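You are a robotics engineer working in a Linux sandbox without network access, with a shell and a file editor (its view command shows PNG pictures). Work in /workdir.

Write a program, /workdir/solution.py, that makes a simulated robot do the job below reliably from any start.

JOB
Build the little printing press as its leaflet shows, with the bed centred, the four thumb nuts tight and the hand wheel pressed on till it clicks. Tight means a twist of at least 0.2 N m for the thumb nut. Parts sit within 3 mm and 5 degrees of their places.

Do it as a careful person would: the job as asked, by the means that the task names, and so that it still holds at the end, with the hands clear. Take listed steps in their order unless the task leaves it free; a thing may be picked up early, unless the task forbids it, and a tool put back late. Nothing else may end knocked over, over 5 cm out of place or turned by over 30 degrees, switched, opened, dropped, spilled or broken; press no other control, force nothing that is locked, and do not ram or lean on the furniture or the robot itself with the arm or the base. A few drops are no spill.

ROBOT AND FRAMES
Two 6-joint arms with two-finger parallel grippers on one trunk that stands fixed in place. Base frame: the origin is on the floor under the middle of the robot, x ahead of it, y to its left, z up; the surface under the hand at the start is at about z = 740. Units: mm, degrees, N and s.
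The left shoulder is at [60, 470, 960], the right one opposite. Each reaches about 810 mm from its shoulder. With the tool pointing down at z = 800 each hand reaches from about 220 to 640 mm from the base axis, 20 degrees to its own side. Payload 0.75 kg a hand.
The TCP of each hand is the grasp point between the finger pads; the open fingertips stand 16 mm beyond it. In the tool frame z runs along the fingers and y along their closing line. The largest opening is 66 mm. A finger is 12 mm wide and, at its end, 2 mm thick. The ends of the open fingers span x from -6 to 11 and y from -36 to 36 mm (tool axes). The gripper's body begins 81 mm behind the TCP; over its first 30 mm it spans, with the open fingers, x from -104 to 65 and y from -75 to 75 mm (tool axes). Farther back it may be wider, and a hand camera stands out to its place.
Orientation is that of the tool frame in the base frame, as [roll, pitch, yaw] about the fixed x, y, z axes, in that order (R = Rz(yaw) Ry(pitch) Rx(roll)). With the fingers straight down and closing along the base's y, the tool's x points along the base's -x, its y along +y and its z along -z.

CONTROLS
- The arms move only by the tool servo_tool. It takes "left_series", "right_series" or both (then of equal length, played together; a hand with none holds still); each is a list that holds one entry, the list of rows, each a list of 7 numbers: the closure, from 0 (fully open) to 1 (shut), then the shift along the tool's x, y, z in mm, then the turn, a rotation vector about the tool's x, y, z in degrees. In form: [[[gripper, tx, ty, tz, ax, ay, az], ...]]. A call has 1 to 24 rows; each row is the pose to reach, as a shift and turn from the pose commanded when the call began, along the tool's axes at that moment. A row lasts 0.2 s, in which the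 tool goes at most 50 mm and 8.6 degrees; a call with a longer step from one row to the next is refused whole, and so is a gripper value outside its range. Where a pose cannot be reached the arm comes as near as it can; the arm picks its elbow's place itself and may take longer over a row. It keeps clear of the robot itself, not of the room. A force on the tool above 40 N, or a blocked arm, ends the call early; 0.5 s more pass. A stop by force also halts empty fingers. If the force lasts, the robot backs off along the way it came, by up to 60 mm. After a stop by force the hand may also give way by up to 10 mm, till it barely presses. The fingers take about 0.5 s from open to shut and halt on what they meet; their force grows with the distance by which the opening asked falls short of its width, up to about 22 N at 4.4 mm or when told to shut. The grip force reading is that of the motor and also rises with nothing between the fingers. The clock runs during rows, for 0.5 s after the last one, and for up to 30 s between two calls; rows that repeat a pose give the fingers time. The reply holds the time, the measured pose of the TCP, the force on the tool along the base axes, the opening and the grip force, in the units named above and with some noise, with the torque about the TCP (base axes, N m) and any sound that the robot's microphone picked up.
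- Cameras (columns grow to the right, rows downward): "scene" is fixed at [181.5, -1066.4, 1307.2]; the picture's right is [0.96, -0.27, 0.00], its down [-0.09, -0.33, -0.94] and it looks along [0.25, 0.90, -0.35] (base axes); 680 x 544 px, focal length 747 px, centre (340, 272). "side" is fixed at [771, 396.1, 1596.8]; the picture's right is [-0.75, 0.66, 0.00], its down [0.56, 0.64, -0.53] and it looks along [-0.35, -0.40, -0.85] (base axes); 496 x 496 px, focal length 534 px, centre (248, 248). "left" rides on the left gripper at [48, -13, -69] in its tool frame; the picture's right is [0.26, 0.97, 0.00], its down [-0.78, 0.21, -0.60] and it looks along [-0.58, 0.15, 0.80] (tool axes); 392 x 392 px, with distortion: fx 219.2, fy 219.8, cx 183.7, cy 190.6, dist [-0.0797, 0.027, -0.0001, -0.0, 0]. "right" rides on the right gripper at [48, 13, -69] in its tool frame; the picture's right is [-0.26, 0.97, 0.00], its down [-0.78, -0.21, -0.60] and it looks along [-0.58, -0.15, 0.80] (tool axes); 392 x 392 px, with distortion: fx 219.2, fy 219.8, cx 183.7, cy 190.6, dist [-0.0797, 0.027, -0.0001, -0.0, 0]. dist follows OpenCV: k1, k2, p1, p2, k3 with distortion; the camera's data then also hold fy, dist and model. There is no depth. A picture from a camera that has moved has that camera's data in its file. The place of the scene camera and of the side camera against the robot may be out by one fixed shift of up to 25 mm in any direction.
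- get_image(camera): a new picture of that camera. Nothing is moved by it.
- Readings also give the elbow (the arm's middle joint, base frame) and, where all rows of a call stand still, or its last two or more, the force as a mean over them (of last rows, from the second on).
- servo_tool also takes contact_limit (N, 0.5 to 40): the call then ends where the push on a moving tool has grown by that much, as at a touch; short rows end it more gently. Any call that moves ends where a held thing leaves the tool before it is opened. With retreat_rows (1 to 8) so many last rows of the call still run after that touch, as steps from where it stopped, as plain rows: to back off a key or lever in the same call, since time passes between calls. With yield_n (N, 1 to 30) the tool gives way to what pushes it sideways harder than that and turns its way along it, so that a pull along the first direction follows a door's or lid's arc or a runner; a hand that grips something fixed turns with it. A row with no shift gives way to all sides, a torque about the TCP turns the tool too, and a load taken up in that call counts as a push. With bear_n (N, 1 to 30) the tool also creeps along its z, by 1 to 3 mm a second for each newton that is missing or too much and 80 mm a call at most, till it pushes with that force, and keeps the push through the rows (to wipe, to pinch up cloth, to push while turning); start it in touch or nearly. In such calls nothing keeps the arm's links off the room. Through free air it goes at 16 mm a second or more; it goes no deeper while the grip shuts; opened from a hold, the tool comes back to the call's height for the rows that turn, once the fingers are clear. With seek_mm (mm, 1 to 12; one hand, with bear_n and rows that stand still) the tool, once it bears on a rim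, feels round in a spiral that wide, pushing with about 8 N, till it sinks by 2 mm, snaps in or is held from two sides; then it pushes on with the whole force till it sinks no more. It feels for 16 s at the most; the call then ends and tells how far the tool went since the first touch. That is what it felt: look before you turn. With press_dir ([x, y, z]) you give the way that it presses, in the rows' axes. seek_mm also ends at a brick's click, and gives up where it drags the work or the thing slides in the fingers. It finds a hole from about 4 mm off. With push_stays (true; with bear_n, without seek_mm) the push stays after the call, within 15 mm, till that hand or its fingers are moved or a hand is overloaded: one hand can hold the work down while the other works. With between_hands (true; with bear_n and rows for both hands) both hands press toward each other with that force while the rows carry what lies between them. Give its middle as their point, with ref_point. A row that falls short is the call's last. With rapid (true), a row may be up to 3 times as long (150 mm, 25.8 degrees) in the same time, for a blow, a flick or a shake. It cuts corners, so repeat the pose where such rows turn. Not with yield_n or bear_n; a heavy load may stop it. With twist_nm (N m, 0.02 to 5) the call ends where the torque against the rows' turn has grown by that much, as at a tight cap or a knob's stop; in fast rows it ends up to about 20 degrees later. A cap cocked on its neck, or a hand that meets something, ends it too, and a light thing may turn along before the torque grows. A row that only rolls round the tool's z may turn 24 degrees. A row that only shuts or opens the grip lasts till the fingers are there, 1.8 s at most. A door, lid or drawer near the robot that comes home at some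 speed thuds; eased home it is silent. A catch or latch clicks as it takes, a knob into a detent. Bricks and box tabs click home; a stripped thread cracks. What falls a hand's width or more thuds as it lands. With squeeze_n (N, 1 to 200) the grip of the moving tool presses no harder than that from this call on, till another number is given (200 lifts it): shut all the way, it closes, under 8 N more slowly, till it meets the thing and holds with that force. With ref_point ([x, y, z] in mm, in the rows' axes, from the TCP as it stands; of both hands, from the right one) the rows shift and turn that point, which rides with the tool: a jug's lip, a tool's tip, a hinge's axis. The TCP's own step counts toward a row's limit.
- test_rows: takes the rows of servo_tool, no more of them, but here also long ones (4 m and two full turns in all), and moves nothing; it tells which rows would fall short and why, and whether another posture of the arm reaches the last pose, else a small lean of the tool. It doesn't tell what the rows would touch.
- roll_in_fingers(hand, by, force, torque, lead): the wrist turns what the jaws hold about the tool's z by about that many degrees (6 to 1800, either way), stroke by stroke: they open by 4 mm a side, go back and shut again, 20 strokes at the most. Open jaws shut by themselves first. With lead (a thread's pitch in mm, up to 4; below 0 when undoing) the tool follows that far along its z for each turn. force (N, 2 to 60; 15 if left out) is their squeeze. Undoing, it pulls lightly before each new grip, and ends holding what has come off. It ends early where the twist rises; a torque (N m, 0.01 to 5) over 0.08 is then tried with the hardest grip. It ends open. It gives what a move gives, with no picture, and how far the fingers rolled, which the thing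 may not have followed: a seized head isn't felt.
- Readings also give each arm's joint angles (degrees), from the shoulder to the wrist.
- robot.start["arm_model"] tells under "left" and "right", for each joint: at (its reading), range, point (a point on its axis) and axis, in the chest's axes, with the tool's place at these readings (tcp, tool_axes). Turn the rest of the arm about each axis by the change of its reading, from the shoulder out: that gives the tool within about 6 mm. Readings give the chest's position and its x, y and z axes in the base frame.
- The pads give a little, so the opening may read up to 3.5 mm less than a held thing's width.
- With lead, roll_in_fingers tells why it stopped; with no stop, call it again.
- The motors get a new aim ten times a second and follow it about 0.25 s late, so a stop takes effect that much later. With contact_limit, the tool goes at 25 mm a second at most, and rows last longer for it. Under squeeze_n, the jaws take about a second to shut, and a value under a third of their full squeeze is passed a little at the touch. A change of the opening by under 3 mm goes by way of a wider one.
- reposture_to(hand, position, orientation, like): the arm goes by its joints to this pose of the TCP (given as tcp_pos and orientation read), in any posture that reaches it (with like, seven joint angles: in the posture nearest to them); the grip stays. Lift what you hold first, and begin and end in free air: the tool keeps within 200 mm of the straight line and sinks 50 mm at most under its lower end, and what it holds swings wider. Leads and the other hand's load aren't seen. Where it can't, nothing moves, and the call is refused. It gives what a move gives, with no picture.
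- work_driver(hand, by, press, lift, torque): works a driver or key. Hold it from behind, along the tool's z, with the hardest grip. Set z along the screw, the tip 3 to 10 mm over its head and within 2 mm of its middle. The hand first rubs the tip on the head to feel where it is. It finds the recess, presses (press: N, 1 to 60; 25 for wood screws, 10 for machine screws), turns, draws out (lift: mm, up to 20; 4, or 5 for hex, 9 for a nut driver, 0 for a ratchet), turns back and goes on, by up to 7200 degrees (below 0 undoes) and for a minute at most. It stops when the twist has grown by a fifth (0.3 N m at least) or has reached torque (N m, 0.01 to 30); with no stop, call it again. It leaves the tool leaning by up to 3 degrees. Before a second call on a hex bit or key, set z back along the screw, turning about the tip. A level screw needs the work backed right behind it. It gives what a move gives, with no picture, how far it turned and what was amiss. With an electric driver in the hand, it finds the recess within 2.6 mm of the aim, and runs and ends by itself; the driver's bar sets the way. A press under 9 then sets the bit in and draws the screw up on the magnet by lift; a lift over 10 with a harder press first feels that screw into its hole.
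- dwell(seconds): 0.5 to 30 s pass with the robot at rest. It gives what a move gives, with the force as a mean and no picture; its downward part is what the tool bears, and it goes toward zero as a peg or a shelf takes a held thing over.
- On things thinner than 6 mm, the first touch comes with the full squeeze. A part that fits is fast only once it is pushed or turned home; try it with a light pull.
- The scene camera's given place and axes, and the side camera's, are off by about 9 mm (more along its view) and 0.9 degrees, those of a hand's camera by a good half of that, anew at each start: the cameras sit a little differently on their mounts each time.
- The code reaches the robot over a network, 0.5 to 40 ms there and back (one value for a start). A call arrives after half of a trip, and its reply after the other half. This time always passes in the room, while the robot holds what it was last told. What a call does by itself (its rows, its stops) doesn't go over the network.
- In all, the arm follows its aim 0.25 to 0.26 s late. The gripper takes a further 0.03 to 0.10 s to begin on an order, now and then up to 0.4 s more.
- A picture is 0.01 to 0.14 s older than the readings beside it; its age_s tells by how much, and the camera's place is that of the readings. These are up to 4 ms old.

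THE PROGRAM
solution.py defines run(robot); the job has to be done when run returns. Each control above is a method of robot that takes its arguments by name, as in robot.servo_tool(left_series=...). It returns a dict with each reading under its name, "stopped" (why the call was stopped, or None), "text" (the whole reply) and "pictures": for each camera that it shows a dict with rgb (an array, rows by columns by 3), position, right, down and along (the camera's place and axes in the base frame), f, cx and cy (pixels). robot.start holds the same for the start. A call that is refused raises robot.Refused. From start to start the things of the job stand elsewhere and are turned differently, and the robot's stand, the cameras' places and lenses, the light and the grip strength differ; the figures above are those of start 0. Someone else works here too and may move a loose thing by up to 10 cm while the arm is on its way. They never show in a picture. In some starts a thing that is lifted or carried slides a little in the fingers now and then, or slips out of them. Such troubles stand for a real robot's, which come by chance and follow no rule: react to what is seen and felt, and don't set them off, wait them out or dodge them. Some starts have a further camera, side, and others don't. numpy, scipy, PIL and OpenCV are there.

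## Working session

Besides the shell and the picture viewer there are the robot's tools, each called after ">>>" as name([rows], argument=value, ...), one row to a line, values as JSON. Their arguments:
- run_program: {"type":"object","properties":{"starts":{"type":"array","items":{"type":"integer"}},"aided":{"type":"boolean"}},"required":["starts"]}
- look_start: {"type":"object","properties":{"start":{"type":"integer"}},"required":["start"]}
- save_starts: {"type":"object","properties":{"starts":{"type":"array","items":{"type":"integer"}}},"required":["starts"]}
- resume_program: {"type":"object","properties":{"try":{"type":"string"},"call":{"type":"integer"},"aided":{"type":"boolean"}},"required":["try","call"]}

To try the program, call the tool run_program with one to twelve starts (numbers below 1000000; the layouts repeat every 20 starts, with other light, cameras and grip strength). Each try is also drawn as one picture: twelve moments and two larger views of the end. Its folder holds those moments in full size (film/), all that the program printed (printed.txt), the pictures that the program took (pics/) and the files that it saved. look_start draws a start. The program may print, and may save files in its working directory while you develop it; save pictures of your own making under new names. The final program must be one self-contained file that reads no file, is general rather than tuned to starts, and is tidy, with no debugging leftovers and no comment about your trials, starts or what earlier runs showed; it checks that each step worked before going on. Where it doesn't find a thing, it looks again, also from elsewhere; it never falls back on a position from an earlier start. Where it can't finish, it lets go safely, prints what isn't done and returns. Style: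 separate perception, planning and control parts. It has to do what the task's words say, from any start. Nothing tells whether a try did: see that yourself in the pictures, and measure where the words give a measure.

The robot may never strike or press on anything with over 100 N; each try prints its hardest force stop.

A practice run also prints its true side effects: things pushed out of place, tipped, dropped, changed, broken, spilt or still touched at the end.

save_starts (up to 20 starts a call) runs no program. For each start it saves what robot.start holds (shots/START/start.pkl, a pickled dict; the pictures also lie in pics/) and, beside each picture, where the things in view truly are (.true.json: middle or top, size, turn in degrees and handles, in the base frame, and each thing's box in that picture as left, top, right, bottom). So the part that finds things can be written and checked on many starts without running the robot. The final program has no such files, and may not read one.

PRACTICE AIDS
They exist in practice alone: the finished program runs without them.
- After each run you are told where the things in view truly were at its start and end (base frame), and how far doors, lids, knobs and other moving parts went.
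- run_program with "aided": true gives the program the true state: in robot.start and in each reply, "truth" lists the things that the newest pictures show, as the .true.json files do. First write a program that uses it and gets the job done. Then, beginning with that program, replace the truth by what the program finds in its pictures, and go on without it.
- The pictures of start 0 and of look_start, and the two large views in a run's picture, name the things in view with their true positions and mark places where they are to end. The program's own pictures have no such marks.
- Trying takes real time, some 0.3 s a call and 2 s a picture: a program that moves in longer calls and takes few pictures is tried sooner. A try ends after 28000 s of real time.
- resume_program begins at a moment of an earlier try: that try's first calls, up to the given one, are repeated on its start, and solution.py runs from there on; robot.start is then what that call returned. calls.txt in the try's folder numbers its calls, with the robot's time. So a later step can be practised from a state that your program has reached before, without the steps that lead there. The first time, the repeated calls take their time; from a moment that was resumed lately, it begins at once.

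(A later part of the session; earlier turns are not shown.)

```bash
cd /workdir && cat src/c_plan.py src/d_arm.py
```

```text
# ======================================================================================================
# Planning
# ======================================================================================================

SIDE = {"left": 1, "right": -1}
STRETCH = 596.0                         # the wrist's greatest useful distance from its shoulder
PALM = [cuboid((-28, -75, -135), (28, 75, -81)), cuboid((-104, -25, -135), (0, 25, -81)),
        cuboid((-45, -45, -250), (45, 45, -135))]
CAMERA = cuboid((-21, -21, -24), (21, 21, 1))
PLATFORM = Shape("black", 10).box((-100, -600, TABLE), (148, 600, 868))       # the robot's own stand

# How a kind is held: its width between the pads, the room left at each side, the fingertips' height in it.
Hold = collections.namedtuple("Hold", "width room tip")
HOLDS = {"saddle": Hold(20, 8, 1), "spacer": Hold(20, 8, 11), "clamp": Hold(20, 8, 1.5), "rest": Hold(20, 8, 5),
         "nut": Hold(26, 7, -2.5), "bed": Hold(58, 4, -2.6), "wheel": Hold(55, 5.5, -4),
         "black roller": Hold(32, 4.5, -5), "silver roller": Hold(32, 4, -4)}

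Plan = collections.namedtuple("Plan", "cost grasp pick_turn place_turn")


@functools.cache
def symmetries(kind):
    """The turns that leave a kind of part as it is."""
    if kind == "nut":
        return [pose(axes=rot(Z * turn)) for turn in range(0, 360, 15)]
    flips = (0,) if kind in ("silver roller", "wheel") else (0, 180)
    rolls = range(0, 360, 6) if kind in ROUND else (0,)
    return [pose(axes=rot(Z * flip) @ rot(Y * roll)) for flip in flips for roll in rolls]


def grasps(kind):
    """Tool poses in a part's frame, each with a cost: the pads close along the part's x."""
    shifts = {"bed": (-5,), "black roller": (0, -8, 8, -14, 14), "silver roller": (0, -8, 8, -14, 14)}
    yaws = (90, -90) if kind in ("silver roller", "wheel") else (90,)
    for yaw, pitch, shift in itertools.product(yaws, (0, 8, 16, 24, 32, 40, 48, -10, -20), shifts.get(kind, (0,))):
        axes = downward(yaw, pitch)
        tip = np.array([0, shift, HOLDS[kind].tip + 4 * abs(np.sin(pitch * RAD))])
        yield abs(pitch) / 16 + abs(shift) / 15, pose(tip - axes @ (TIP * (kind != "nut" or pitch != 0, 1, 1)), axes)


class Planner:
    """Finds reachable, collision-free poses and routes in the scene as it is believed to be."""

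    def __init__(self, scene):
        self.scene = scene

    def obstacles(self, *besides):
        """Each standing thing's body, the way into its frame, and points on it."""
        result = [(PLATFORM.body, np.eye(4), PLATFORM.skeleton)]
        for thing in self.scene.things:
            if thing not in besides and thing.holder not in HANDS:
                frame = self.scene.frame(thing)
                result.append((thing.shape.body, inverse(frame), apply(frame, thing.shape.skeleton)))
        return result

    def gripper(self, hand, width, load=None):
        extra = [Solid(apply(load.local, solid.corners)) for solid in load.shape.solids] if load else []
        return Body(finger_solids(width) + PALM + [Solid(apply(self.scene.mounts[hand], CAMERA.corners))] + extra)

    @staticmethod
    def gap(body, tool, obstacles):
        """The least distance between a body that rides with the tool and the obstacles, and its lowest point."""
        corners, way, least = apply(tool, body.corners), inverse(tool), 30.0
        low, high = corners.min(0) - least, corners.max(0) + least
        for solid, into, points in obstacles:
            points = points[(points > low).all(1) & (points < high).all(1)]
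            if len(points):
                least = min(least, body.distance(apply(way, points)), solid.distance(apply(into, corners)))
        return least, corners[:, 2].min()

    def posture(self, hand, tool):
        """Joint readings, well within their limits and with the wrist unflipped, for a pose of the tool, or None."""
        linkage = self.scene.linkages[hand]
        if linkage.stretch(tool) > STRETCH + 6:
            return None
        bearing = heading(apply(tool, linkage.wrist) - linkage.shoulder)
        yaw = wrapped(heading(np.cross(tool[:3, 1], Z)) - bearing)
        for roll in (0, 75, -75):
            angles = linkage.solve(tool, [-SIDE[hand] * bearing, 25, 85, roll, 50, SIDE[hand] * yaw])
            if angles is not None:
                angles = wrapped(angles)
                inside = np.abs(angles - linkage.limits.mean(1)) < np.ptp(linkage.limits, axis=1) / 2 - 5
                if inside.all() and abs(angles[3]) < 120 and angles[4] > 15:
                    return angles
        return None

    def strain(self, hand, tool):
        """A quick guess at how awkward a pose is for the arm."""
        linkage = self.scene.linkages[hand]
        stretch = linkage.stretch(tool)
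        if not 200 < stretch < STRETCH or tool[2, 2] > -0.45:
            return np.inf
        outward = unit((tool[:3, 3] - linkage.shoulder) * (1, 1, 0))
        twist = wrapped(heading(np.cross(tool[:3, 1], Z)) - heading(outward))
        lean = np.linalg.norm(tool[:2, 2]) + abs(np.cross(tool[:3, 2], outward)[2])
        return (max(stretch - 545, 0) / 28) ** 2 + (twist / 90) ** 2 + lean

    def best_turn(self, hand, frame, grasp, kind, obstacles, floor, bound):
        """Of the tool poses that hold a part at this frame by this grasp: the least cost below bound, and its turn."""
        body, best = self.gripper(hand, HOLDS[kind].width + 2 * HOLDS[kind].room), (bound, None)
        options = sorted(((self.strain(hand, frame @ turn @ grasp), turn) for turn in symmetries(kind)),
                         key=lambda option: option[0])
        for strain, turn in options:
            if strain >= best[0]:
                break
            tool, cost = frame @ turn @ grasp, strain
            for rise in (0, 15, 35, 60, 85):
                gap, low = self.gap(body, shifted(tool, Z * rise), obstacles)
                cost = max(cost, strain + (max(11 - gap, 0) / 3) ** 2) if gap > 0 and low > floor else np.inf
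                if cost >= best[0]:
                    break
            if cost < best[0] and self.posture(hand, tool) is not None:
                best = cost, turn
        return best

    def transfer(self, hand, thing, goal, upright=False):
        """The best grasp for taking a thing from where it is to the goal, or None."""
        obstacles, frame, best = self.obstacles(thing), self.scene.frame(thing), Plan(30, None, None, None)
        floor = TABLE + (4.5 if thing.kind in ROUND and frame[2, 3] > TABLE + 18.5 else 1.5)
        for cost, grasp in sorted(grasps(thing.kind), key=lambda option: option[0]):
            if cost > (0 if upright else best.cost):
                break
            pick = self.best_turn(hand, frame, grasp, thing.kind, obstacles, floor, best.cost - cost)
            if pick[1] is not None:
                place = self.best_turn(hand, goal, grasp, thing.kind, obstacles, TABLE + 1.5, best.cost - cost - pick[0])
                if place[1] is not None:
                    best = Plan(cost + pick[0] + place[0], grasp, pick[1], place[1])
        return None if best.grasp is None else best

    def within_reach(self, hand, tool):
        """The pose, drawn toward the shoulder if it is too far from it."""
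        linkage = self.scene.linkages[hand]
        inward = unit((linkage.shoulder - apply(tool, linkage.wrist)) * (1, 1, 0))
        while linkage.stretch(tool) > STRETCH and tool[2, 3] < 1200:
            tool = shifted(tool, 3 * inward)
        return tool

    def route(self, hand, target, load=None, lowest=TABLE):
        """Joint-space waypoints that go up, across as low as is safe, and down to the target."""
        linkage, obstacles = self.scene.linkages[hand], self.obstacles()
        body, ends = self.gripper(hand, linkage.width, load), (self.scene.frame(hand), self.within_reach(hand, target))
        goal = self.posture(hand, ends[1])
        if goal is None:
            raise Trouble(f"the {hand} arm cannot reach {target[:3, 3].round()}")
        margin = 20 if np.linalg.norm(ends[0][:2, 3] - ends[1][:2, 3]) > 30 else 8
        for level in np.arange(max(lowest, min(end[2, 3] for end in ends)), 1060, 12):
            lifted = [self.within_reach(hand, shifted(end, Z * max(level - end[2, 3], 0))) for end in ends]
            knots = [linkage.solve(tool, near) for tool, near in zip(lifted, (linkage.angles, goal))]
            if knots[0] is None or knots[1] is None:
                continue
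            count = int(np.abs(knots[1] - knots[0]).max() / 2.5) + 2
            checks = (self.gap(body, linkage.true_tool(angles), obstacles) for angles in np.linspace(*knots, count))
            if all(gap > margin and low > TABLE + margin + 5 for gap, low in checks):
                return self.leg(linkage, ends[0], lifted[0], linkage.angles)[1:] + self.leg(linkage, lifted[1], ends[1], goal)
        raise Trouble(f"the {hand} arm has no free way to {target[:3, 3].round()}")

    @staticmethod
    def leg(linkage, start, end, near):
        count = int(np.linalg.norm(end[:3, 3] - start[:3, 3]) / 30) + 2
        knots = [linkage.solve(pose(place, start[:3, :3]), near) for place in np.linspace(start[:3, 3], end[:3, 3], count)]
        return [knot for knot in knots if knot is not None]

    def free_places(self, hand, thing, wish, avoid=()):
        """Frames on bare table where a thing could stand with room for the fingers, the most wished-for first."""
        points = np.vstack([points[::3, :2] for _, _, points in self.obstacles(thing)] + list(avoid))
        shoulder, options = self.scene.linkages[hand].shoulder, []
        half = np.abs(thing.shape.skeleton[:, :2]).max(0)
        for x, y in itertools.product(range(245, 560, 15), range(-320, 441, 15)):
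            outward = np.array([x, y]) - shoulder[:2]
            if 260 < np.linalg.norm(outward) < 545:
                axes = rot(Z * (heading(outward) / 2 - 90))
                room = np.linalg.norm((np.abs((points - (x, y)) @ axes[:2, :2]) - half).clip(0), axis=1).min()
                if room > 22:
                    cost = np.linalg.norm(np.subtract((x, y), wish)) + 6 * max(50 - room, 0)
                    options.append((cost, pose((x, y, TABLE + LYING.get(thing.kind, STANDING[thing.kind])), axes)))
        return [frame for _, frame in sorted(options, key=lambda option: option[0])]

    def in_the_way(self, frames, shape, margin, *besides):
        """The loose things that a shape would come near as it passes through these frames."""
        def near(thing):
            points = apply(self.scene.frame(thing), thing.shape.skeleton * (1, 1, 0))
            return any(shape.solids[0].distance(apply(inverse(frame), points) * (1, 1, 0)).min() < margin for frame in frames)
        return [thing for thing in self.scene.things if thing not in besides and thing.holder is None and near(thing)]


# ======================================================================================================
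# Control: the arms
# ======================================================================================================

class Dropped(Trouble):
    """What a hand held has left it."""


class Rig:
    """Both arms: it plays their commands as rows, and every reply updates both."""

    def __init__(self, robot, linkages):
        self.robot, self.reply = robot, robot.start
        self.arms = {hand: Arm(self, linkages[hand]) for hand in HANDS}

    def call(self, control, **arguments):
        self.reply = getattr(self.robot, control)(**arguments)
        for arm in self.arms.values():
            arm.linkage.read(self.reply)
        return self.reply

    def play(self, commands, **options):
        """Plays each given arm's commanded joint angles, all in step; returns why they stopped, if they did."""
        arms = list(commands)
        steps, i = list(np.stack([[arm.command, *commands[arm]] for arm in arms], 1)), 1
        while i < len(steps):
            if max(arm.span(a, b) for arm, a, b in zip(arms, steps[i - 1], steps[i])) > 46:
                steps.insert(i, (steps[i - 1] + steps[i]) / 2)
            else:
                i += 1
        for first in range(1, len(steps), 24):
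            batch = np.array(steps[first:first + 24])
            reply = self.call("servo_tool", **options,
                              **{arm.hand + "_series": [arm.rows(batch[:, i])] for i, arm in enumerate(arms)})
            for arm, command in zip(arms, batch[-1]):
                arm.command = command
                if "commanded pose is now" in reply["text"] or arm.hand + " hand out of reach" in reply["text"]:
                    arm.command, arm.sense = arm.angles, np.zeros(6)
            if "left the tool" in (reply["stopped"] or ""):
                raise Dropped("a part slipped out of the fingers")
            if reply["stopped"] or "hand out of reach" in reply["text"]:
                return reply["stopped"] or "out of reach"
        return None


class Arm:
    """Moves a soft arm in joint space, leading each joint by the play that its friction leaves."""

    PLAY = np.array([[-0.22, -1.3, -0.42, -0.25, -0.15, -0.18], [0.22, 0.35, 0.42, 0.25, 0.15, 0.18]])
    JERK = np.array([0.04, 0.1, 0.08, 0.05, 0.04, 0.04])

    def __init__(self, rig, linkage):
        self.rig, self.linkage, self.hand = rig, linkage, linkage.hand
        self.command = self.angles
        self.play = self.PLAY.copy()
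        self.sense = np.zeros(6)
        self.closure = 0.0

    @property
    def angles(self):
        return self.linkage.angles

    @property
    def tool(self):
        return self.linkage.true_tool(self.angles)

    def span(self, start, end):
        """The length of a move between two postures, with turns counted as lengths."""
        change = offset(self.linkage.links(start)[0], self.linkage.links(end)[0])
        return max(np.linalg.norm(change[:3]), 5.5 * np.linalg.norm(change[3:]))

    def rows(self, commands):
        origin = self.linkage.links(self.command)[0]
        return [[self.closure, *offset(origin, self.linkage.links(command)[0]).tolist()] for command in commands]

    def reach(self, target, near=None):
        angles = self.linkage.solve(target, self.angles if near is None else near)
        if angles is None:
            raise Trouble(f"the {self.hand} arm cannot reach {target[:3, 3].round()}")
        return angles

    def lead(self, path):
        """The commands that draw the joints through these readings."""
        here, command, commands = self.angles, self.command, []
        for goal in path:
            moving = np.abs(goal - here) > 0.025
            self.sense = np.where(moving, np.sign(goal - here), self.sense)
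            command = np.where(moving, goal + np.where(self.sense > 0, self.play[1], self.play[0]), command)
            here = np.where(moving, goal, here)
            commands.append(command)
        return commands

    def follow(self, path, free=True, **options):
        """Goes through these readings. In free air, what the joints fall short by corrects their play."""
        before, commands = self.angles, self.lead(path)
        moved = (np.array(commands) != self.command).any(0)
        stopped = self.rig.play({self: commands}, **options)
        if free and not stopped:
            stuck = np.abs(self.angles - before) < 0.02
            short = moved * ((path[-1] - self.angles).clip(-0.6, 0.6) * 0.8 + stuck * self.sense * self.JERK)
            self.play += short * np.where([self.sense < 0, self.sense > 0], 1, 0.4)
            usual, middle = np.ptp(self.PLAY, axis=0), self.play.mean(0)
            half = (self.play[1] - self.play[0]).clip(0.5 * usual, 1.6 * usual) / 2
            self.play = np.array([middle - half, middle + half])
        return stopped

    def sweep(self, waypoints, speed=30.0):
        """Goes through joint-space waypoints, easing in and out."""
        knots = np.array([self.angles, *waypoints])
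        marks = np.cumsum([0] + [self.span(a, b) + 1e-6 for a, b in zip(knots, knots[1:])])
        count = int(marks[-1] / speed) + 3
        pace = np.minimum(np.arange(1, count + 1), np.arange(count, 0, -1)).clip(None, 2.5) ** 1.5
        stations = np.cumsum(pace) / pace.sum() * marks[-1]
        stopped = self.follow(np.array([np.interp(stations, marks, joint) for joint in knots.T]).T)
        if stopped:
            raise Trouble(f"the {self.hand} arm was stopped on its way: {stopped}")

    def through(self, targets):
        path = [self.angles]
        for target in targets:
            path.append(self.reach(target, path[-1]))
        return path[1:]

    def line(self, target, step=10.0, free=True, **options):
        """Goes straight to a pose of the true tool."""
        start, count = self.tool, int(self.span(self.angles, self.reach(target)) / step) + 1
        poses = [nudged(start, share * offset(start, target)) for share in np.linspace(0, 1, count + 1)[1:]]
        return self.follow(self.through(poses), free, **options)

    def settle(self, target, slack, point=(0, 0, 0), tries=4):
        """Trims the joints that help most till a point of the tool is within slack (base axes) of its aim."""
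        weights = 1 / np.array(slack, float)
        for attempt in range(tries + 1):
            tool = self.tool
            miss = weights * np.r_[apply(target, point) - apply(tool, point), rotvec(target @ inverse(tool))]
            if np.abs(miss).max() < 1 or attempt == tries:
                return np.abs(miss).max()
            effect = self.linkage.jacobian(self.angles)
            effect[:3] += np.cross(effect[3:].T, tool[:3, :3] @ point).T * RAD
            effect *= weights[:, None]
            choices = []
            for used in list(itertools.product((0, 1), repeat=6))[1:]:
                step = np.linalg.lstsq(effect * used, miss, rcond=1e-9)[0]
                risk = self.JERK * used * np.where(step * self.sense > 0, 1, 2)
                choices.append((((miss - effect @ step) ** 2).sum() + ((effect * risk) ** 2).sum(), tuple(step)))
            if self.follow([self.angles + min(choices)[1]]):
                return np.inf

    def grip(self, width, **options):
        self.closure = float(np.clip(1 - width / OPENING, 0, 1))
        return self.rig.play({self: [self.command]}, **options)
```

```bash
cd /workdir && cat src/e_hand.py src/f_job.py
```

```text
# ======================================================================================================
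# Control: looking, taking and putting
# ======================================================================================================

# Hand poses (x, y, z, yaw, pitch) from which the left camera sees its half of the table; the right mirrors them.
VIEWS = ((340, 110, 930, -15, -5), (450, 110, 930, -20, 0), (545, 150, 905, -8, 5), (550, 260, 915, 0, 0),
         (480, 310, 920, 0, -5), (340, 300, 930, 0, -10))
MORE_VIEWS = ((260, 40, 950, -20, -10), (400, 20, 930, -50, 5), (250, 200, 930, 0, -15), (520, 420, 920, 10, 0),
              (380, 430, 930, 10, -5), (230, 360, 930, 0, -15), (600, 200, 880, -15, 18))
PARK = (230, 380, 980, 0, 10)
SLIP = spreads(0.2, 4, 4, 6, 0.4, 0.4)          # how a held part may have moved, in its own frame
PECKS = [(0, 0), (0, 0)] + [(r * np.cos(a), r * np.sin(a)) for r, n in ((1.3, 5), (2.6, 9))
                            for a in np.linspace(0, 2 * np.pi, n, endpoint=False)]


def mirrored(hand, x, y, z, yaw, pitch):
    return pose((x, SIDE[hand] * y, z), downward(SIDE[hand] * yaw, pitch))


def other(hand):
    return HANDS[hand == "left"]


class Worker:
    """The skills that the leaflet's steps are made of."""

    def __init__(self, robot):
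        self.scene = Scene(robot.start)
        self.planner = Planner(self.scene)
        self.rig = Rig(robot, self.scene.linkages)
        self.arms = self.rig.arms
        self.parked = dict.fromkeys(HANDS, False)

    @property
    def base(self):
        return self.scene.find("base")[0]

    def load(self, hand):
        return next((thing for thing in self.scene.things if thing.holder == hand), None)

    def look(self, hand, doubted=None):
        doubted, load = dict(doubted or {}), self.load(hand)
        if load:
            self.scene.loosen(load, SLIP / 100)
            doubted[load] = SLIP
        return self.scene.observe(hand, self.rig.robot.get_image(camera=hand)["pictures"][hand], doubted)

    def park(self, hand):
        if not self.parked[hand]:
            self.arms[hand].sweep(self.planner.route(hand, mirrored(hand, *PARK), self.load(hand)), 40)
            self.parked[hand] = True

    def travel(self, hand, target, alone=True, lowest=TABLE):
        if alone:
            self.park(other(hand))
        self.parked[hand] = False
        self.arms[hand].sweep(self.planner.route(hand, target, self.load(hand), lowest))

    def rise(self, hand, height):
        arm = self.arms[hand]
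        arm.line(self.planner.within_reach(hand, shifted(arm.tool, Z * height)), free=False)

    def survey(self):
        for hand in HANDS:
            for view in VIEWS:
                self.travel(hand, mirrored(hand, *view))
                self.look(hand)

    def search(self, kind):
        """Looks over the table, first around the place where one was last seen, till all of a kind are known."""
        last = next((thing.local[:2, 3] for thing in self.scene.find(kind) if thing.lost), np.array([600, 0]))
        views = [(hand, mirrored(hand, *view)) for hand in HANDS for view in VIEWS + MORE_VIEWS if not self.load(hand)]
        sights = [apply(tool, (-25, 0, 150))[:2] for _, tool in views]
        for i in np.argsort(np.linalg.norm(sights - last, axis=1)):
            if kind not in self.scene.missing():
                return
            hand, tool = views[i]
            self.arms[hand].closure = 0.0
            self.travel(hand, tool, lowest=900)
            self.look(hand)
        if kind in self.scene.missing():
            raise Trouble(f"a {kind} is not to be found")

    def sight_base(self, hand):
        """Looks at the base, from other places too if it is not where it was; tells whether it has stayed."""
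        start, before = self.arms[hand].tool, self.scene.frame(self.base)
        for shift in ((0, 0, 0), (0, 0, 0), (-40, 50, 30), (-40, -50, 30), (40, 50, 30), (40, -50, 30)):
            if any(shift):
                self.travel(hand, shifted(start, shift), lowest=900)
            self.look(hand)
            if self.base.fit:
                return not any(shift) and np.abs(offset(before, self.scene.frame(self.base))).max() < 6
            self.base.lost = True
        raise Trouble("the base is not where it was")

    def pick(self, hand, thing, goal, upright=False):
        """Takes a thing by a grasp that suits the goal; returns the turn in which it is to be put there."""
        arm, scene, hold = self.arms[hand], self.scene, HOLDS[thing.kind]
        for _ in range(4):
            plan, expected = self.planner.transfer(hand, thing, goal, upright), scene.frame(thing)
            if plan is None:
                raise Trouble(f"the {hand} hand has no grasp for the {thing}")
            grasp = plan.pick_turn @ plan.grasp
            arm.closure = 0.0
            self.travel(hand, shifted(expected @ grasp, Z * 55))
            self.look(hand)
            if not thing.fit:
                thing.lost = True
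                raise Trouble(f"the {thing} is not where it was")
            if np.abs(offset(expected, scene.frame(thing))).max() < 8:
                break
        arm.closure = max(1 - (hold.width + 2 * hold.room) / OPENING, 0)
        arm.line(shifted(scene.frame(thing) @ grasp, Z * 24))
        self.look(hand)
        target = scene.frame(thing) @ grasp
        arm.settle(shifted(target, Z * 22), (1.5, 1.5, 4, 2, 2, 2), tries=2)
        arm.line(target, 5)
        arm.settle(target, (1.5, 1.5, 1.2, 2, 2, 2), tries=2)
        arm.grip(0, squeeze_n=200)
        if not hold.width - 5 < arm.linkage.width < hold.width + 3:
            raise Trouble(f"the fingers did not close on the {thing}")
        local = inverse(arm.tool) @ scene.frame(thing) @ plan.pick_turn
        across = np.sign(local[1, 0]) * Y
        local = pose(local[:3, 3] * (1, 0, 1), rot(np.cross(local[:3, 0], across) / RAD) @ local[:3, :3])
        scene.put(thing, hand, local, spreads(0.3, 2, 1.5, 2, 0.5, 0.5))
        self.rise(hand, 35)
        self.look(hand)
        return plan.place_turn

    def release(self, hand, thing, holder, local, cov):
        """Lets go of a thing that stands at a pose in its new holder, and draws the hand up."""
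        arm, hold = self.arms[hand], HOLDS[thing.kind]
        arm.grip(hold.width + 2 * min(hold.room, 5))
        self.scene.put(thing, holder, local, cov)
        self.rise(hand, 40)

    def set_down(self, hand, thing, frame):
        """Stands the held thing on the table."""
        arm, scene = self.arms[hand], self.scene
        self.travel(hand, shifted(frame, Z * 35) @ inverse(thing.local))
        self.look(hand)
        arm.line(shifted(frame, Z * 8) @ inverse(thing.local))
        arm.line(shifted(frame, Z * -1.5) @ inverse(thing.local), 3, free=False)
        frame = pose((*scene.frame(thing)[:2, 3], frame[2, 3]), frame[:3, :3])
        self.release(hand, thing, None, frame, spreads(3, 3, 0.2, 0.2, 0.2, 3))
        self.look(hand)

    def shift(self, thing, hands, wish, avoid=()):
        """Moves a loose thing to a free place near the wished-for one."""
        for hand in hands:
            for frame in self.planner.free_places(hand, thing, wish, avoid)[:12:4]:
                if self.planner.transfer(hand, thing, frame):
                    self.set_down(hand, thing, frame @ self.pick(hand, thing, frame))
                    return
        raise Trouble(f"the {thing} cannot be moved")

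    def aim(self, thing, seat, height, aside=(0, 0)):
        """The tool's pose that brings the held thing to a height on its way into its seat."""
        return self.scene.frame(self.base) @ shifted(seat.local, seat.way @ (*aside, height)) @ inverse(thing.local)

    def astray(self, thing, seat):
        """A thing's shift and turn from its seat, in the axes of its way in."""
        frame = inverse(self.scene.frame(self.base)) @ self.scene.frame(thing)
        return np.r_[(frame[:3, 3] - seat.local[:3, 3]) @ seat.way, rotvec(frame @ inverse(seat.local)) @ seat.way]

    def approach(self, hand, thing, seat):
        """Brings the held thing to the start of its way in, with the base in sight."""
        for _ in range(3):
            self.travel(hand, shifted(self.aim(thing, seat, seat.entry + 12), Z * seat.drop))
            if self.sight_base(hand):
                break
        self.arms[hand].line(self.aim(thing, seat, seat.entry + 12))
        self.look(hand)

    def hover(self, hand, thing, seat, aside):
        """Lines the held thing up just short of its first touch."""
        arm, along = self.arms[hand], self.scene.frame(self.base)[:3, :3] @ seat.way[:, 2]
        foot = apply(thing.local, seat.way[:, 2] @ seat.local[:3, :3] * -min(STANDING[thing.kind], 20))
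        arm.line(self.aim(thing, seat, seat.entry + 6, aside), 3)
        arm.settle(self.aim(thing, seat, seat.entry + 3.5, aside), (*(0.5 + np.abs(along)), 1, 1, 0.7), foot)

    def insert(self, hand, thing, seat, height):
        """Feels for the way in, and slides the thing along it to a height short of its seat."""
        self.approach(hand, thing, seat)
        for aside in PECKS:
            self.hover(hand, thing, seat, aside)
            note("peck", thing, np.round(aside, 1), self.astray(thing, seat))
            if self.slide(hand, thing, seat, height, np.array(aside, float)):
                return
            self.arms[hand].line(self.aim(thing, seat, seat.entry + 14, aside), 5, free=False)
            self.look(hand)
        raise Trouble(f"the {thing} does not go in")

    def slide(self, hand, thing, seat, height, aside):
        """Slides the thing in, easing it past the ledge where a stud's thread ends; false if it does not enter."""
        arm, lag, catches = self.arms[hand], None, 0
        ledge = THREAD_END + STANDING[thing.kind] - seat.local[2, 3]
        goal = seat.entry - 1.5
        while catches < 12:
            arm.line(self.aim(thing, seat, goal - (lag or 0), aside), 4, free=False)
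            *astray, level = self.astray(thing, seat)[:3]
            note("   slide", round(goal, 1), lag and round(lag, 1), self.astray(thing, seat), self.rig.reply[hand + "_force"])
            caught = lag is not None and level > goal + 2.2
            if level < height + (3.5 if caught else 0.3):
                return True
            if caught and level > seat.entry - 4.5:
                return False
            if caught:
                catches += 1
                aside = np.array(PECKS[catches]) * 0.7 - 0.4 * np.array(astray)
                arm.line(self.aim(thing, seat, level + 7, aside), 3, free=False)
                goal = level - 4.5
                continue
            lag = np.clip((lag or 0) + level - goal, -1, 3.5)
            aside = (aside + astray) / 2 if level < ledge - 2.5 else aside
            stride = 4.5 if level > seat.entry - 4.5 else 20
            goal = max(min(height - 1, level - 4), level - stride, min(ledge, level) - 4.5 if level > ledge - 2 else -np.inf)
        raise Trouble(f"the {thing} sticks on its way in")


# ======================================================================================================
# The job
# ======================================================================================================

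BENCH = pose((305, 10, TABLE), rot(Z * -108))       # where both hands reach all of the base from above


# A part's place on the base. It comes in along the z axis of way and first touches at the height entry above its
# place; drop is how much higher than that the hand arrives.
Seat = collections.namedtuple("Seat", "kind hand local entry drop way")


def seat(kind, hand, place, yaw, entry, way=AXES):
    drop = max(STUD_TOP + STANDING[kind] - place[2] - entry * way[2, 2], 0) + 12
    return Seat(kind, hand, pose(place, rot(Z * yaw)), entry, drop, way)


def on_studs(kind, floor, ys=(0,)):
    return [seat(kind, hand, (-SIDE[hand] * STUD_X, y, floor + STANDING[kind]), 0, STUD_TOP - floor)
            for hand in HANDS for y in ys]


LEAFLET = [
    *on_studs("saddle", PLATE),
    seat("black roller", "right", (0, 0, 39), 90, 8),
    seat("rest", "left", (0, REST_Y, PLATE + 23), 90, 8), seat("rest", "right", (0, -REST_Y, PLATE + 23), 90, 8),
    *on_studs("spacer", 39),
    seat("bed", "left", (0, 0, 60.6), 0, 6),
    seat("silver roller", "right", (0, 0, 83.6), -90, 6),
    *on_studs("clamp", 84),
    *on_studs("nut", 106, (STUD_Y, -STUD_Y)),
    seat("wheel", "right", (AXLE_COLLAR + HUB_FACE, 0, 83.6), -90, AXLE_END - AXLE_COLLAR, rot(Y * 90)),
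]


class Builder(Worker):
    """Follows the leaflet."""

    def way_to_bench(self, count=12):
        start = self.scene.frame(self.base)
        turn = wrapped(heading(BENCH[:3, 0]) - heading(start[:3, 0]))
        return [pose(start[:3, 3] + share * (BENCH - start)[:3, 3], rot(Z * turn * share) @ start[:3, :3])
                for share in np.linspace(0, 1, count + 1)]

    def clear_way(self, mover, way):
        """Moves aside the loose parts that stand where the mover will pass; way() gives its frames."""
        for _ in range(12):
            things = self.planner.in_the_way(way(), mover.shape, 18, self.base, mover)
            if not things:
                return
            thing = max(things, key=lambda t: STANDING[t.kind])
            twins = sorted(self.scene.find(thing.kind), key=lambda t: -self.scene.frame(t)[1, 3])
            hand = HANDS[twins.index(thing) >= len(twins) / 2]
            avoid = [apply(frame, mover.shape.skeleton * 1.25)[::4, :2] for frame in way()]
            self.shift(thing, (hand, other(hand)), (270, SIDE[hand] * 230), avoid)
        raise Trouble(f"the way for the {mover} does not get clear")

    def stud_grip(self, hand, frame):
        stud = apply(frame, (-SIDE[hand] * STUD_X, -STUD_Y, 62))
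        axes = downward(heading(stud - self.scene.linkages[hand].shoulder) - SIDE[hand] * 38, 38)
        return pose(stud - axes @ (2, 0, 8), axes)

    def draw_base(self):
        """Draws the base to the bench with both hands, each holding a near stud."""
        scene, base = self.scene, self.base
        self.search("base")
        self.clear_way(base, self.way_to_bench)
        for hand in HANDS:
            arm = self.arms[hand]
            arm.closure = 0.4
            self.travel(hand, shifted(self.stud_grip(hand, scene.frame(base)), Z * 105), alone=hand == "left")
            self.look(hand)
            arm.line(self.stud_grip(hand, scene.frame(base)), 15)
            arm.settle(self.stud_grip(hand, scene.frame(base)), (2, 2, 3, 3, 3, 3), tries=2)
            arm.grip(0, squeeze_n=200)
            note("stud", arm.linkage.width)
        for _ in range(6):
            way = self.way_to_bench(40)
            distance = np.linalg.norm(way[-1][:3, 3] - way[0][:3, 3])
            if distance < 25:
                break
            way = way[1:][:int(40 * 110 / distance)]
            way = way[::-1][::int(200 / distance) + 1][::-1]
            stopped = self.rig.play({arm: arm.lead(arm.through([self.stud_grip(hand, frame) for frame in way]))
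                                     for hand, arm in self.arms.items()})
            left, right = (apply(self.arms[hand].tool, (2, 0, 8)) for hand in HANDS)
            axes = rot(Z * heading(right - left))
            base.local = pose((*((left + right) / 2 + axes[:, 1] * STUD_Y)[:2], TABLE), axes)
            note("drag", stopped, way[-1][:3, 3], heading(way[-1][:3, 0]), base.local[:3, 3], heading(axes[:, 0]), left, right, [a.linkage.width for a in self.arms.values()])
        self.rig.play({arm: [arm.angles] for arm in self.arms.values()})
        scene.put(base, None, base.local, spreads(6, 6, 0.2, 0.2, 0.2, 4))
        for hand in HANDS:
            self.arms[hand].grip(30)
            self.rise(hand, 110)
            self.look(hand)
            self.park(hand)

    def draw_bed(self, hand, bed):
        """Draws the bed toward the shoulder under two fingertips, as it is too flat for a leaning grasp."""
        arm, scene = self.arms[hand], self.scene

        def way():
            outward = (scene.frame(bed)[:3, 3] - arm.linkage.shoulder) * (1, 1, 0)
            return [shifted(scene.frame(bed), unit(outward) * length)
                    for length in np.linspace(0, min(535 - np.linalg.norm(outward), -40), 7)]

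        def touch(frame, height):
            outward = (scene.frame(bed)[:3, 3] - arm.linkage.shoulder)[:2]
            axes = downward(heading(outward), np.degrees(np.arcsin(np.clip((np.linalg.norm(outward) - 570) / 200, 0, 0.7))))
            return pose(frame[:3, 3] + Z * (STANDING["bed"] + height + 5 * abs(axes[2, 0])) - axes @ TIP, axes)

        self.clear_way(bed, way)
        arm.closure = 0.0
        self.travel(hand, touch(scene.frame(bed), 60))
        self.look(hand)
        arm.closure = 0.55
        arm.line(touch(scene.frame(bed), 8))
        arm.line(touch(scene.frame(bed), -5), 3, free=False)
        start = arm.tool[:3, 3]
        note("press bed", apply(arm.tool, TIP), self.rig.reply[hand + "_force"])
        arm.follow(arm.through([touch(frame, -5) for frame in way()[1:]]), free=False)
        note("drawn bed", apply(arm.tool, TIP), self.rig.reply[hand + "_force"])
        scene.put(bed, None, shifted(bed.local, (arm.tool[:3, 3] - start) * (1, 1, 0)), spreads(5, 5, 0.2, 0.2, 0.2, 5))
        self.rise(hand, 70)
        arm.grip(OPENING)
        self.look(hand)

    def choose(self, seat):
        """A loose part for the seat and the hand to take it; one out of reach is brought nearer first."""
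        for _ in range(3):
            self.search(seat.kind)
            loose = [thing for thing in self.scene.find(seat.kind) if thing.holder is None and not thing.lost]
            loose.sort(key=lambda thing: -SIDE[seat.hand] * self.scene.frame(thing)[1, 3])
            thing = loose[0]
            near = HANDS[int(self.scene.frame(thing)[1, 3] < 0)]
            for hand in dict.fromkeys((seat.hand, near)):
                if self.planner.transfer(hand, thing, self.goal(seat), seat.kind == "nut"):
                    return hand, thing
            if seat.kind == "bed":
                self.draw_bed(near, thing)
            else:
                self.shift(thing, (near, other(near)), (370, SIDE[near] * 220))
        raise Trouble(f"no hand gets a grasp on the {seat.kind}")

    def goal(self, seat):
        return self.scene.frame(self.base) @ shifted(seat.local, Z * (4 if seat.kind == "saddle" else 0))

    def fetch(self, seat):
        """Picks up a part for the seat; returns the hand, the part, and the seat turned as the part is held."""
        hand, thing = self.choose(seat)
        return hand, thing, seat._replace(local=seat.local @ self.pick(hand, thing, self.goal(seat), seat.kind == "nut"))

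    def mount(self, seat):
        hand, thing, turned = self.fetch(seat)
        self.insert(hand, thing, turned, 4 if seat.kind == "saddle" else 0)
        self.release(hand, thing, self.base, seat.local, spreads(0.4, 0.4, 0.4, 0.3, 0.3, 0.3))
        self.look(hand)
        note("seated", thing, self.astray(thing, seat), thing.fit and np.array(thing.fit[3:]) * 100)

    def recover(self):
        """Empties the hands after a step has failed."""
        for hand, arm in self.arms.items():
            thing = self.load(hand)
            if thing and arm.linkage.width < HOLDS[thing.kind].width - 6:
                frame = self.scene.frame(thing)
                note("DROPPED", thing, frame[:3, 3])
                self.scene.put(thing, None, pose((*frame[:2, 3], TABLE + STANDING[thing.kind]), frame[:3, :3]), np.eye(6))
                thing.lost = True
                arm.grip(OPENING)
            elif thing:
                self.rise(hand, max(905 - arm.tool[2, 3], 10))
                for frame in self.planner.free_places(hand, thing, (330, SIDE[hand] * 230))[:1]:
                    turn = min(symmetries(thing.kind), key=lambda t: self.planner.strain(hand, frame @ t @ inverse(thing.local)))
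                    self.set_down(hand, thing, frame @ turn)
            elif not self.parked[hand]:
                arm.grip(max(arm.linkage.width, 30))
                self.rise(hand, 50)
        for thing in self.scene.things:
            if thing.lost:
                self.search(thing.kind)

    def persist(self, step, *arguments):
        for attempt in range(4):
            try:
                if attempt:
                    self.recover()
                return step(*arguments)
            except Trouble as trouble:
                note("TROUBLE", trouble, self.rig.reply["clock"])
                if attempt == 3 or "not to be found" in str(trouble):
                    raise
```

```bash
cd /workdir && cat src/y_rec.py dv.py lk.py ed.py tv.py tp.py; ls runs | tail -30
```

```text
# ---- development only
import pickle, time, sys, os
np.set_printoptions(suppress=True, linewidth=200, precision=1)
note = print
class Recorder:
    def __init__(self, robot, calls=0):
        self.robot, self.start, self.Refused, self.log = robot, robot.start, robot.Refused, [("start", {}, robot.start)]
        self.calls = calls
    def __getattr__(self, name):
        def call(**kw):
            r = getattr(self.robot, name)(**kw)
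            self.calls += 1
            self.log.append((name, kw, r))
            return r
        return call
    def save(self):
        pickle.dump(self.log, open("log.pkl", "wb"))
def freeze(x):
    import io
    class P(pickle.Pickler):
        def persistent_id(self, o):
            if isinstance(o, Recorder): return "robot"
            if isinstance(o, Shape): return "shape:" + [k for k, s in SHAPES.items() if s is o][0]
            if isinstance(o, type) and globals().get(o.__name__) is o and o.__module__ == Shape.__module__: return "class:" + o.__name__
            if isinstance(o, dict) and "stopped" in o: return "reply"
    f = io.BytesIO(); P(f, 2).dump(x); return f.getvalue()
def thaw(data, robot=None):
    import io
    class U(pickle.Unpickler):
        def persistent_load(self, k):
            if k == "robot": return robot
            if k == "reply": return robot and robot.start
            return (SHAPES if k[0] == "s" else globals())[k[6:]]
    return U(io.BytesIO(data)).load()
_observe = Scene.observe
LOOKS = []
def observe(self, hand, picture, doubted=None):
    LOOKS.append((REC.calls, hand, picture, freeze((self, doubted))))
    return _observe(self, hand, picture, doubted)
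Scene.observe = observe
def mark(b, name):
    print(f"== {name} call {REC.calls} clock {b.rig.reply.get('clock')} real {time.time() - T0:.0f}")
    open(f"state{REC.calls}.pkl", "wb").write(freeze(b))
def session(robot, work, resume=None):
    global REC, T0
    T0 = time.time()
    REC = Recorder(robot, resume[1] if resume else 0)
    b = thaw(open(f"/workdir/runs/{resume[0]}/state{resume[1]}.pkl", "rb").read(), REC) if resume else Builder(REC)
    try:
        work(b)
    except Exception:
        import traceback; print(traceback.format_exc()[-700:])
    pickle.dump(LOOKS, open("looks.pkl", "wb"))
    REC.log = [(n, k, {a: v for a, v in r.items() if a != "pictures"}) if n != "start" else (n, k, r) for n, k, r in REC.log]
    REC.save()
import sys,pickle,json,glob,time
import numpy as np
exec(open('/workdir/lib.py').read()+open('/workdir/src/y_rec.py').read().split('_observe =')[0],globals())
import mont
np.set_printoptions(suppress=True,linewidth=220,precision=1)
KIND={'press base':'base','black saddle block':'saddle','white spacer block':'spacer','red clamp block':'clamp','bed rest':'rest','press bed':'bed','thumb nut':'nut','black roller':'black roller','silver roller':'silver roller'}
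def truths(T):
    out=[]
    for t in T:
        k=KIND.get(t['name'])
        if not k: continue
        c=np.array(t['centre'],float);yaw=t['yaw']+(90 if k=='rest' else 0)
        if k=='base': c[2]-=61
        elif abs(c[2]-740-STANDING[k])<1.1: c[2]=740+STANDING[k]
        if k=='silver roller': c+=rot(Z*yaw)@[0,-20.5,0]
        out.append((k,pose(c,rot(Z*yaw))))
    return out
def draw(S,view,hand,fx=2,plain=False):
    im=cv2.resize(np.ascontiguousarray(mont.up(view.rgb)[::-1,::-1]),None,fx=fx,fy=fx,interpolation=cv2.INTER_CUBIC)
    def dots(P,col):
        if not plain:
            for p in view.pixels(P): cv2.circle(im,tuple((((p+.5)*fx-.5)*8).astype(int)),7 if fx>1.4 else 4,col,-1,16,3)
    P=apply(inverse(S.mount(hand)),finger_outline(S.linkages[hand].width)[:,:3]);dots(P[view.shows(P)],(255,255,0))
    for t in S.things:
        seen=inverse(S.camera(hand))@S.frame(t);rows,_=S.visibility(view,t.shape,S.screens(hand,t))(seen)
        dots(apply(seen,rows[:,:3]),(0,0,255) if t.lost else (0,255,0) if t.fit else (255,0,255))
    return np.ascontiguousarray(im[::-1,::-1])
def compare(S,T,show=True):
    TT=truths(T);A=[];B=[];nm=[];Yw=[]
    for t in S.things:
        c=[M for k,M in TT if k==t.kind]
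        if c:
            F=S.frame(t);M=min(c,key=lambda M:np.linalg.norm(M[:3,3]-F[:3,3]));A.append(F[:3,3]);B.append(M[:3,3]);nm.append(t.kind+'?'*int(t.lost));Yw.append(0 if t.kind=='nut' else wrapped(heading(F[:3,0])-heading(M[:3,0]),180))
    A,B=np.array(A),np.array(B);d=A-B;m=np.median(d,0)
    ok=np.linalg.norm(d-m,axis=1)<15;Rr=Rotation.align_vectors(A[ok]-A[ok].mean(0),B[ok]-B[ok].mean(0))[0];e=A-A[ok].mean(0)-Rr.apply(B-B[ok].mean(0));ya=Rr.as_rotvec(degrees=True)[2]
    miss=[k for k in COUNTS for i in range(COUNTS[k]-len(S.find(k)))]
    if show: print('shift',m.round(1),'rms %.1f'%np.sqrt(np.median((e**2).sum(1))),'bad',[(n,x.round(1).tolist(),round(float(y-ya),1)) for n,x,y in zip(nm,e,Yw) if np.linalg.norm(x)>2.5 or abs(y-ya)>2.5 or '?' in n],'missing',miss)
def folder(run): return sorted(glob.glob('/workdir/runs/'+run+'*'))[0]
def log(run): return pickle.load(open(folder(run)+'/log.pkl','rb'))
def state(run,n): return thaw(open(folder(run)+f'/state{n}.pkl','rb').read())
def looks(run): return pickle.load(open(folder(run)+'/looks.pkl','rb'))
def replay(entry):
    n,h,p,data=entry;S,d=thaw(data);v=S.observe(h,p,d);return S,v,h
def fits(S): return ' '.join(f'{t.kind[:6]}{"" if t.holder is None else "*"}:{t.fit.support:.2f}/{t.fit.likeness:.2f}' if t.fit else t.kind[:6]+'?' for t in S.things if t.fit or t.lost)
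"""lk.py RUN "indices or c<call>" cols fx [plain]: redo looks with the current lib and draw them"""
from dv import *
K=looks(sys.argv[1]);idx=eval(sys.argv[2]);cols=int(sys.argv[3]) if len(sys.argv)>3 else 4;fx=float(sys.argv[4]) if len(sys.argv)>4 else 1
ims=[];lab=[]
for i in idx:
    if i>=len(K): continue
    S,v,h=replay(K[i]);ims.append(draw(S,v,h,fx,len(sys.argv)>5));lab.append(f'{i%len(K)} c{K[i][0]} {h[0]}');print(lab[-1],fits(S))
mont.mont(ims,cols,labels=lab)
def edit(path,*pairs):
    s=open(path).read()
    for a,b in pairs:
        if isinstance(a,tuple):
            i=s.index(a[0]);j=s.index(a[1],i) if a[1] else len(s);s=s[:i]+b+s[j:]
        else:
            assert a in s,(path,a)
            s=s.replace(a,b,1)
    open(path,'w').write(s)
from dv import *
for run in sorted(glob.glob('runs/'+sys.argv[1]+'*')):
    K=pickle.load(open(run+'/looks.pkl','rb'))[:12];S,_=thaw(K[0][3]);t0=time.time();L=pickle.load(open(run+'/log.pkl','rb'))
    for n,h,p,d in K:
        for k in S.linkages.values(): k.read(L[n-1][2])
        S.observe(h,p)
    print(run[-7:],'%.0fs'%(time.time()-t0),'missing',S.missing(),[t for t in S.things if t.lost],[(k,S.frame(t)[:3,3]) for k in('base','bed','black roller','silver roller') for t in S.find(k)])
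from dv import *
b=state('014',100)
for s in LEAFLET[:-1]:
    t0=time.time();t=b.choose(s);g=b.scene.frame(b.base)@shifted(s.local,Z*4*(s.kind=='saddle'));p=b.planner.transfer(s.hand,t,g,s.kind=='nut')
    print(s.kind,s.hand,'%.1fs'%(time.time()-t0),p and (round(p.cost,1),apply(p.grasp,TIP),(b.scene.frame(t)@p.pick_turn@p.grasp)[:3,[0,2]].T.ravel()*10,(g@p.place_turn@p.grasp)[:3,[0,2]].T.ravel()*10))
    t.holder,t.local=b.base,s.local
010_start2
011_start24
011_start25
011_start27
011_start28
011_start29
011_start32
011_start33
011_start34
011_start37
011_start38
012_start44
012_start45
012_start47
012_start48
012_start49
012_start52
012_start53
012_start54
012_start57
012_start58
013_start54
014_start54
015_start54
016_start54
017_start54
018_start40
018_start41
018_start42
018_start54
```

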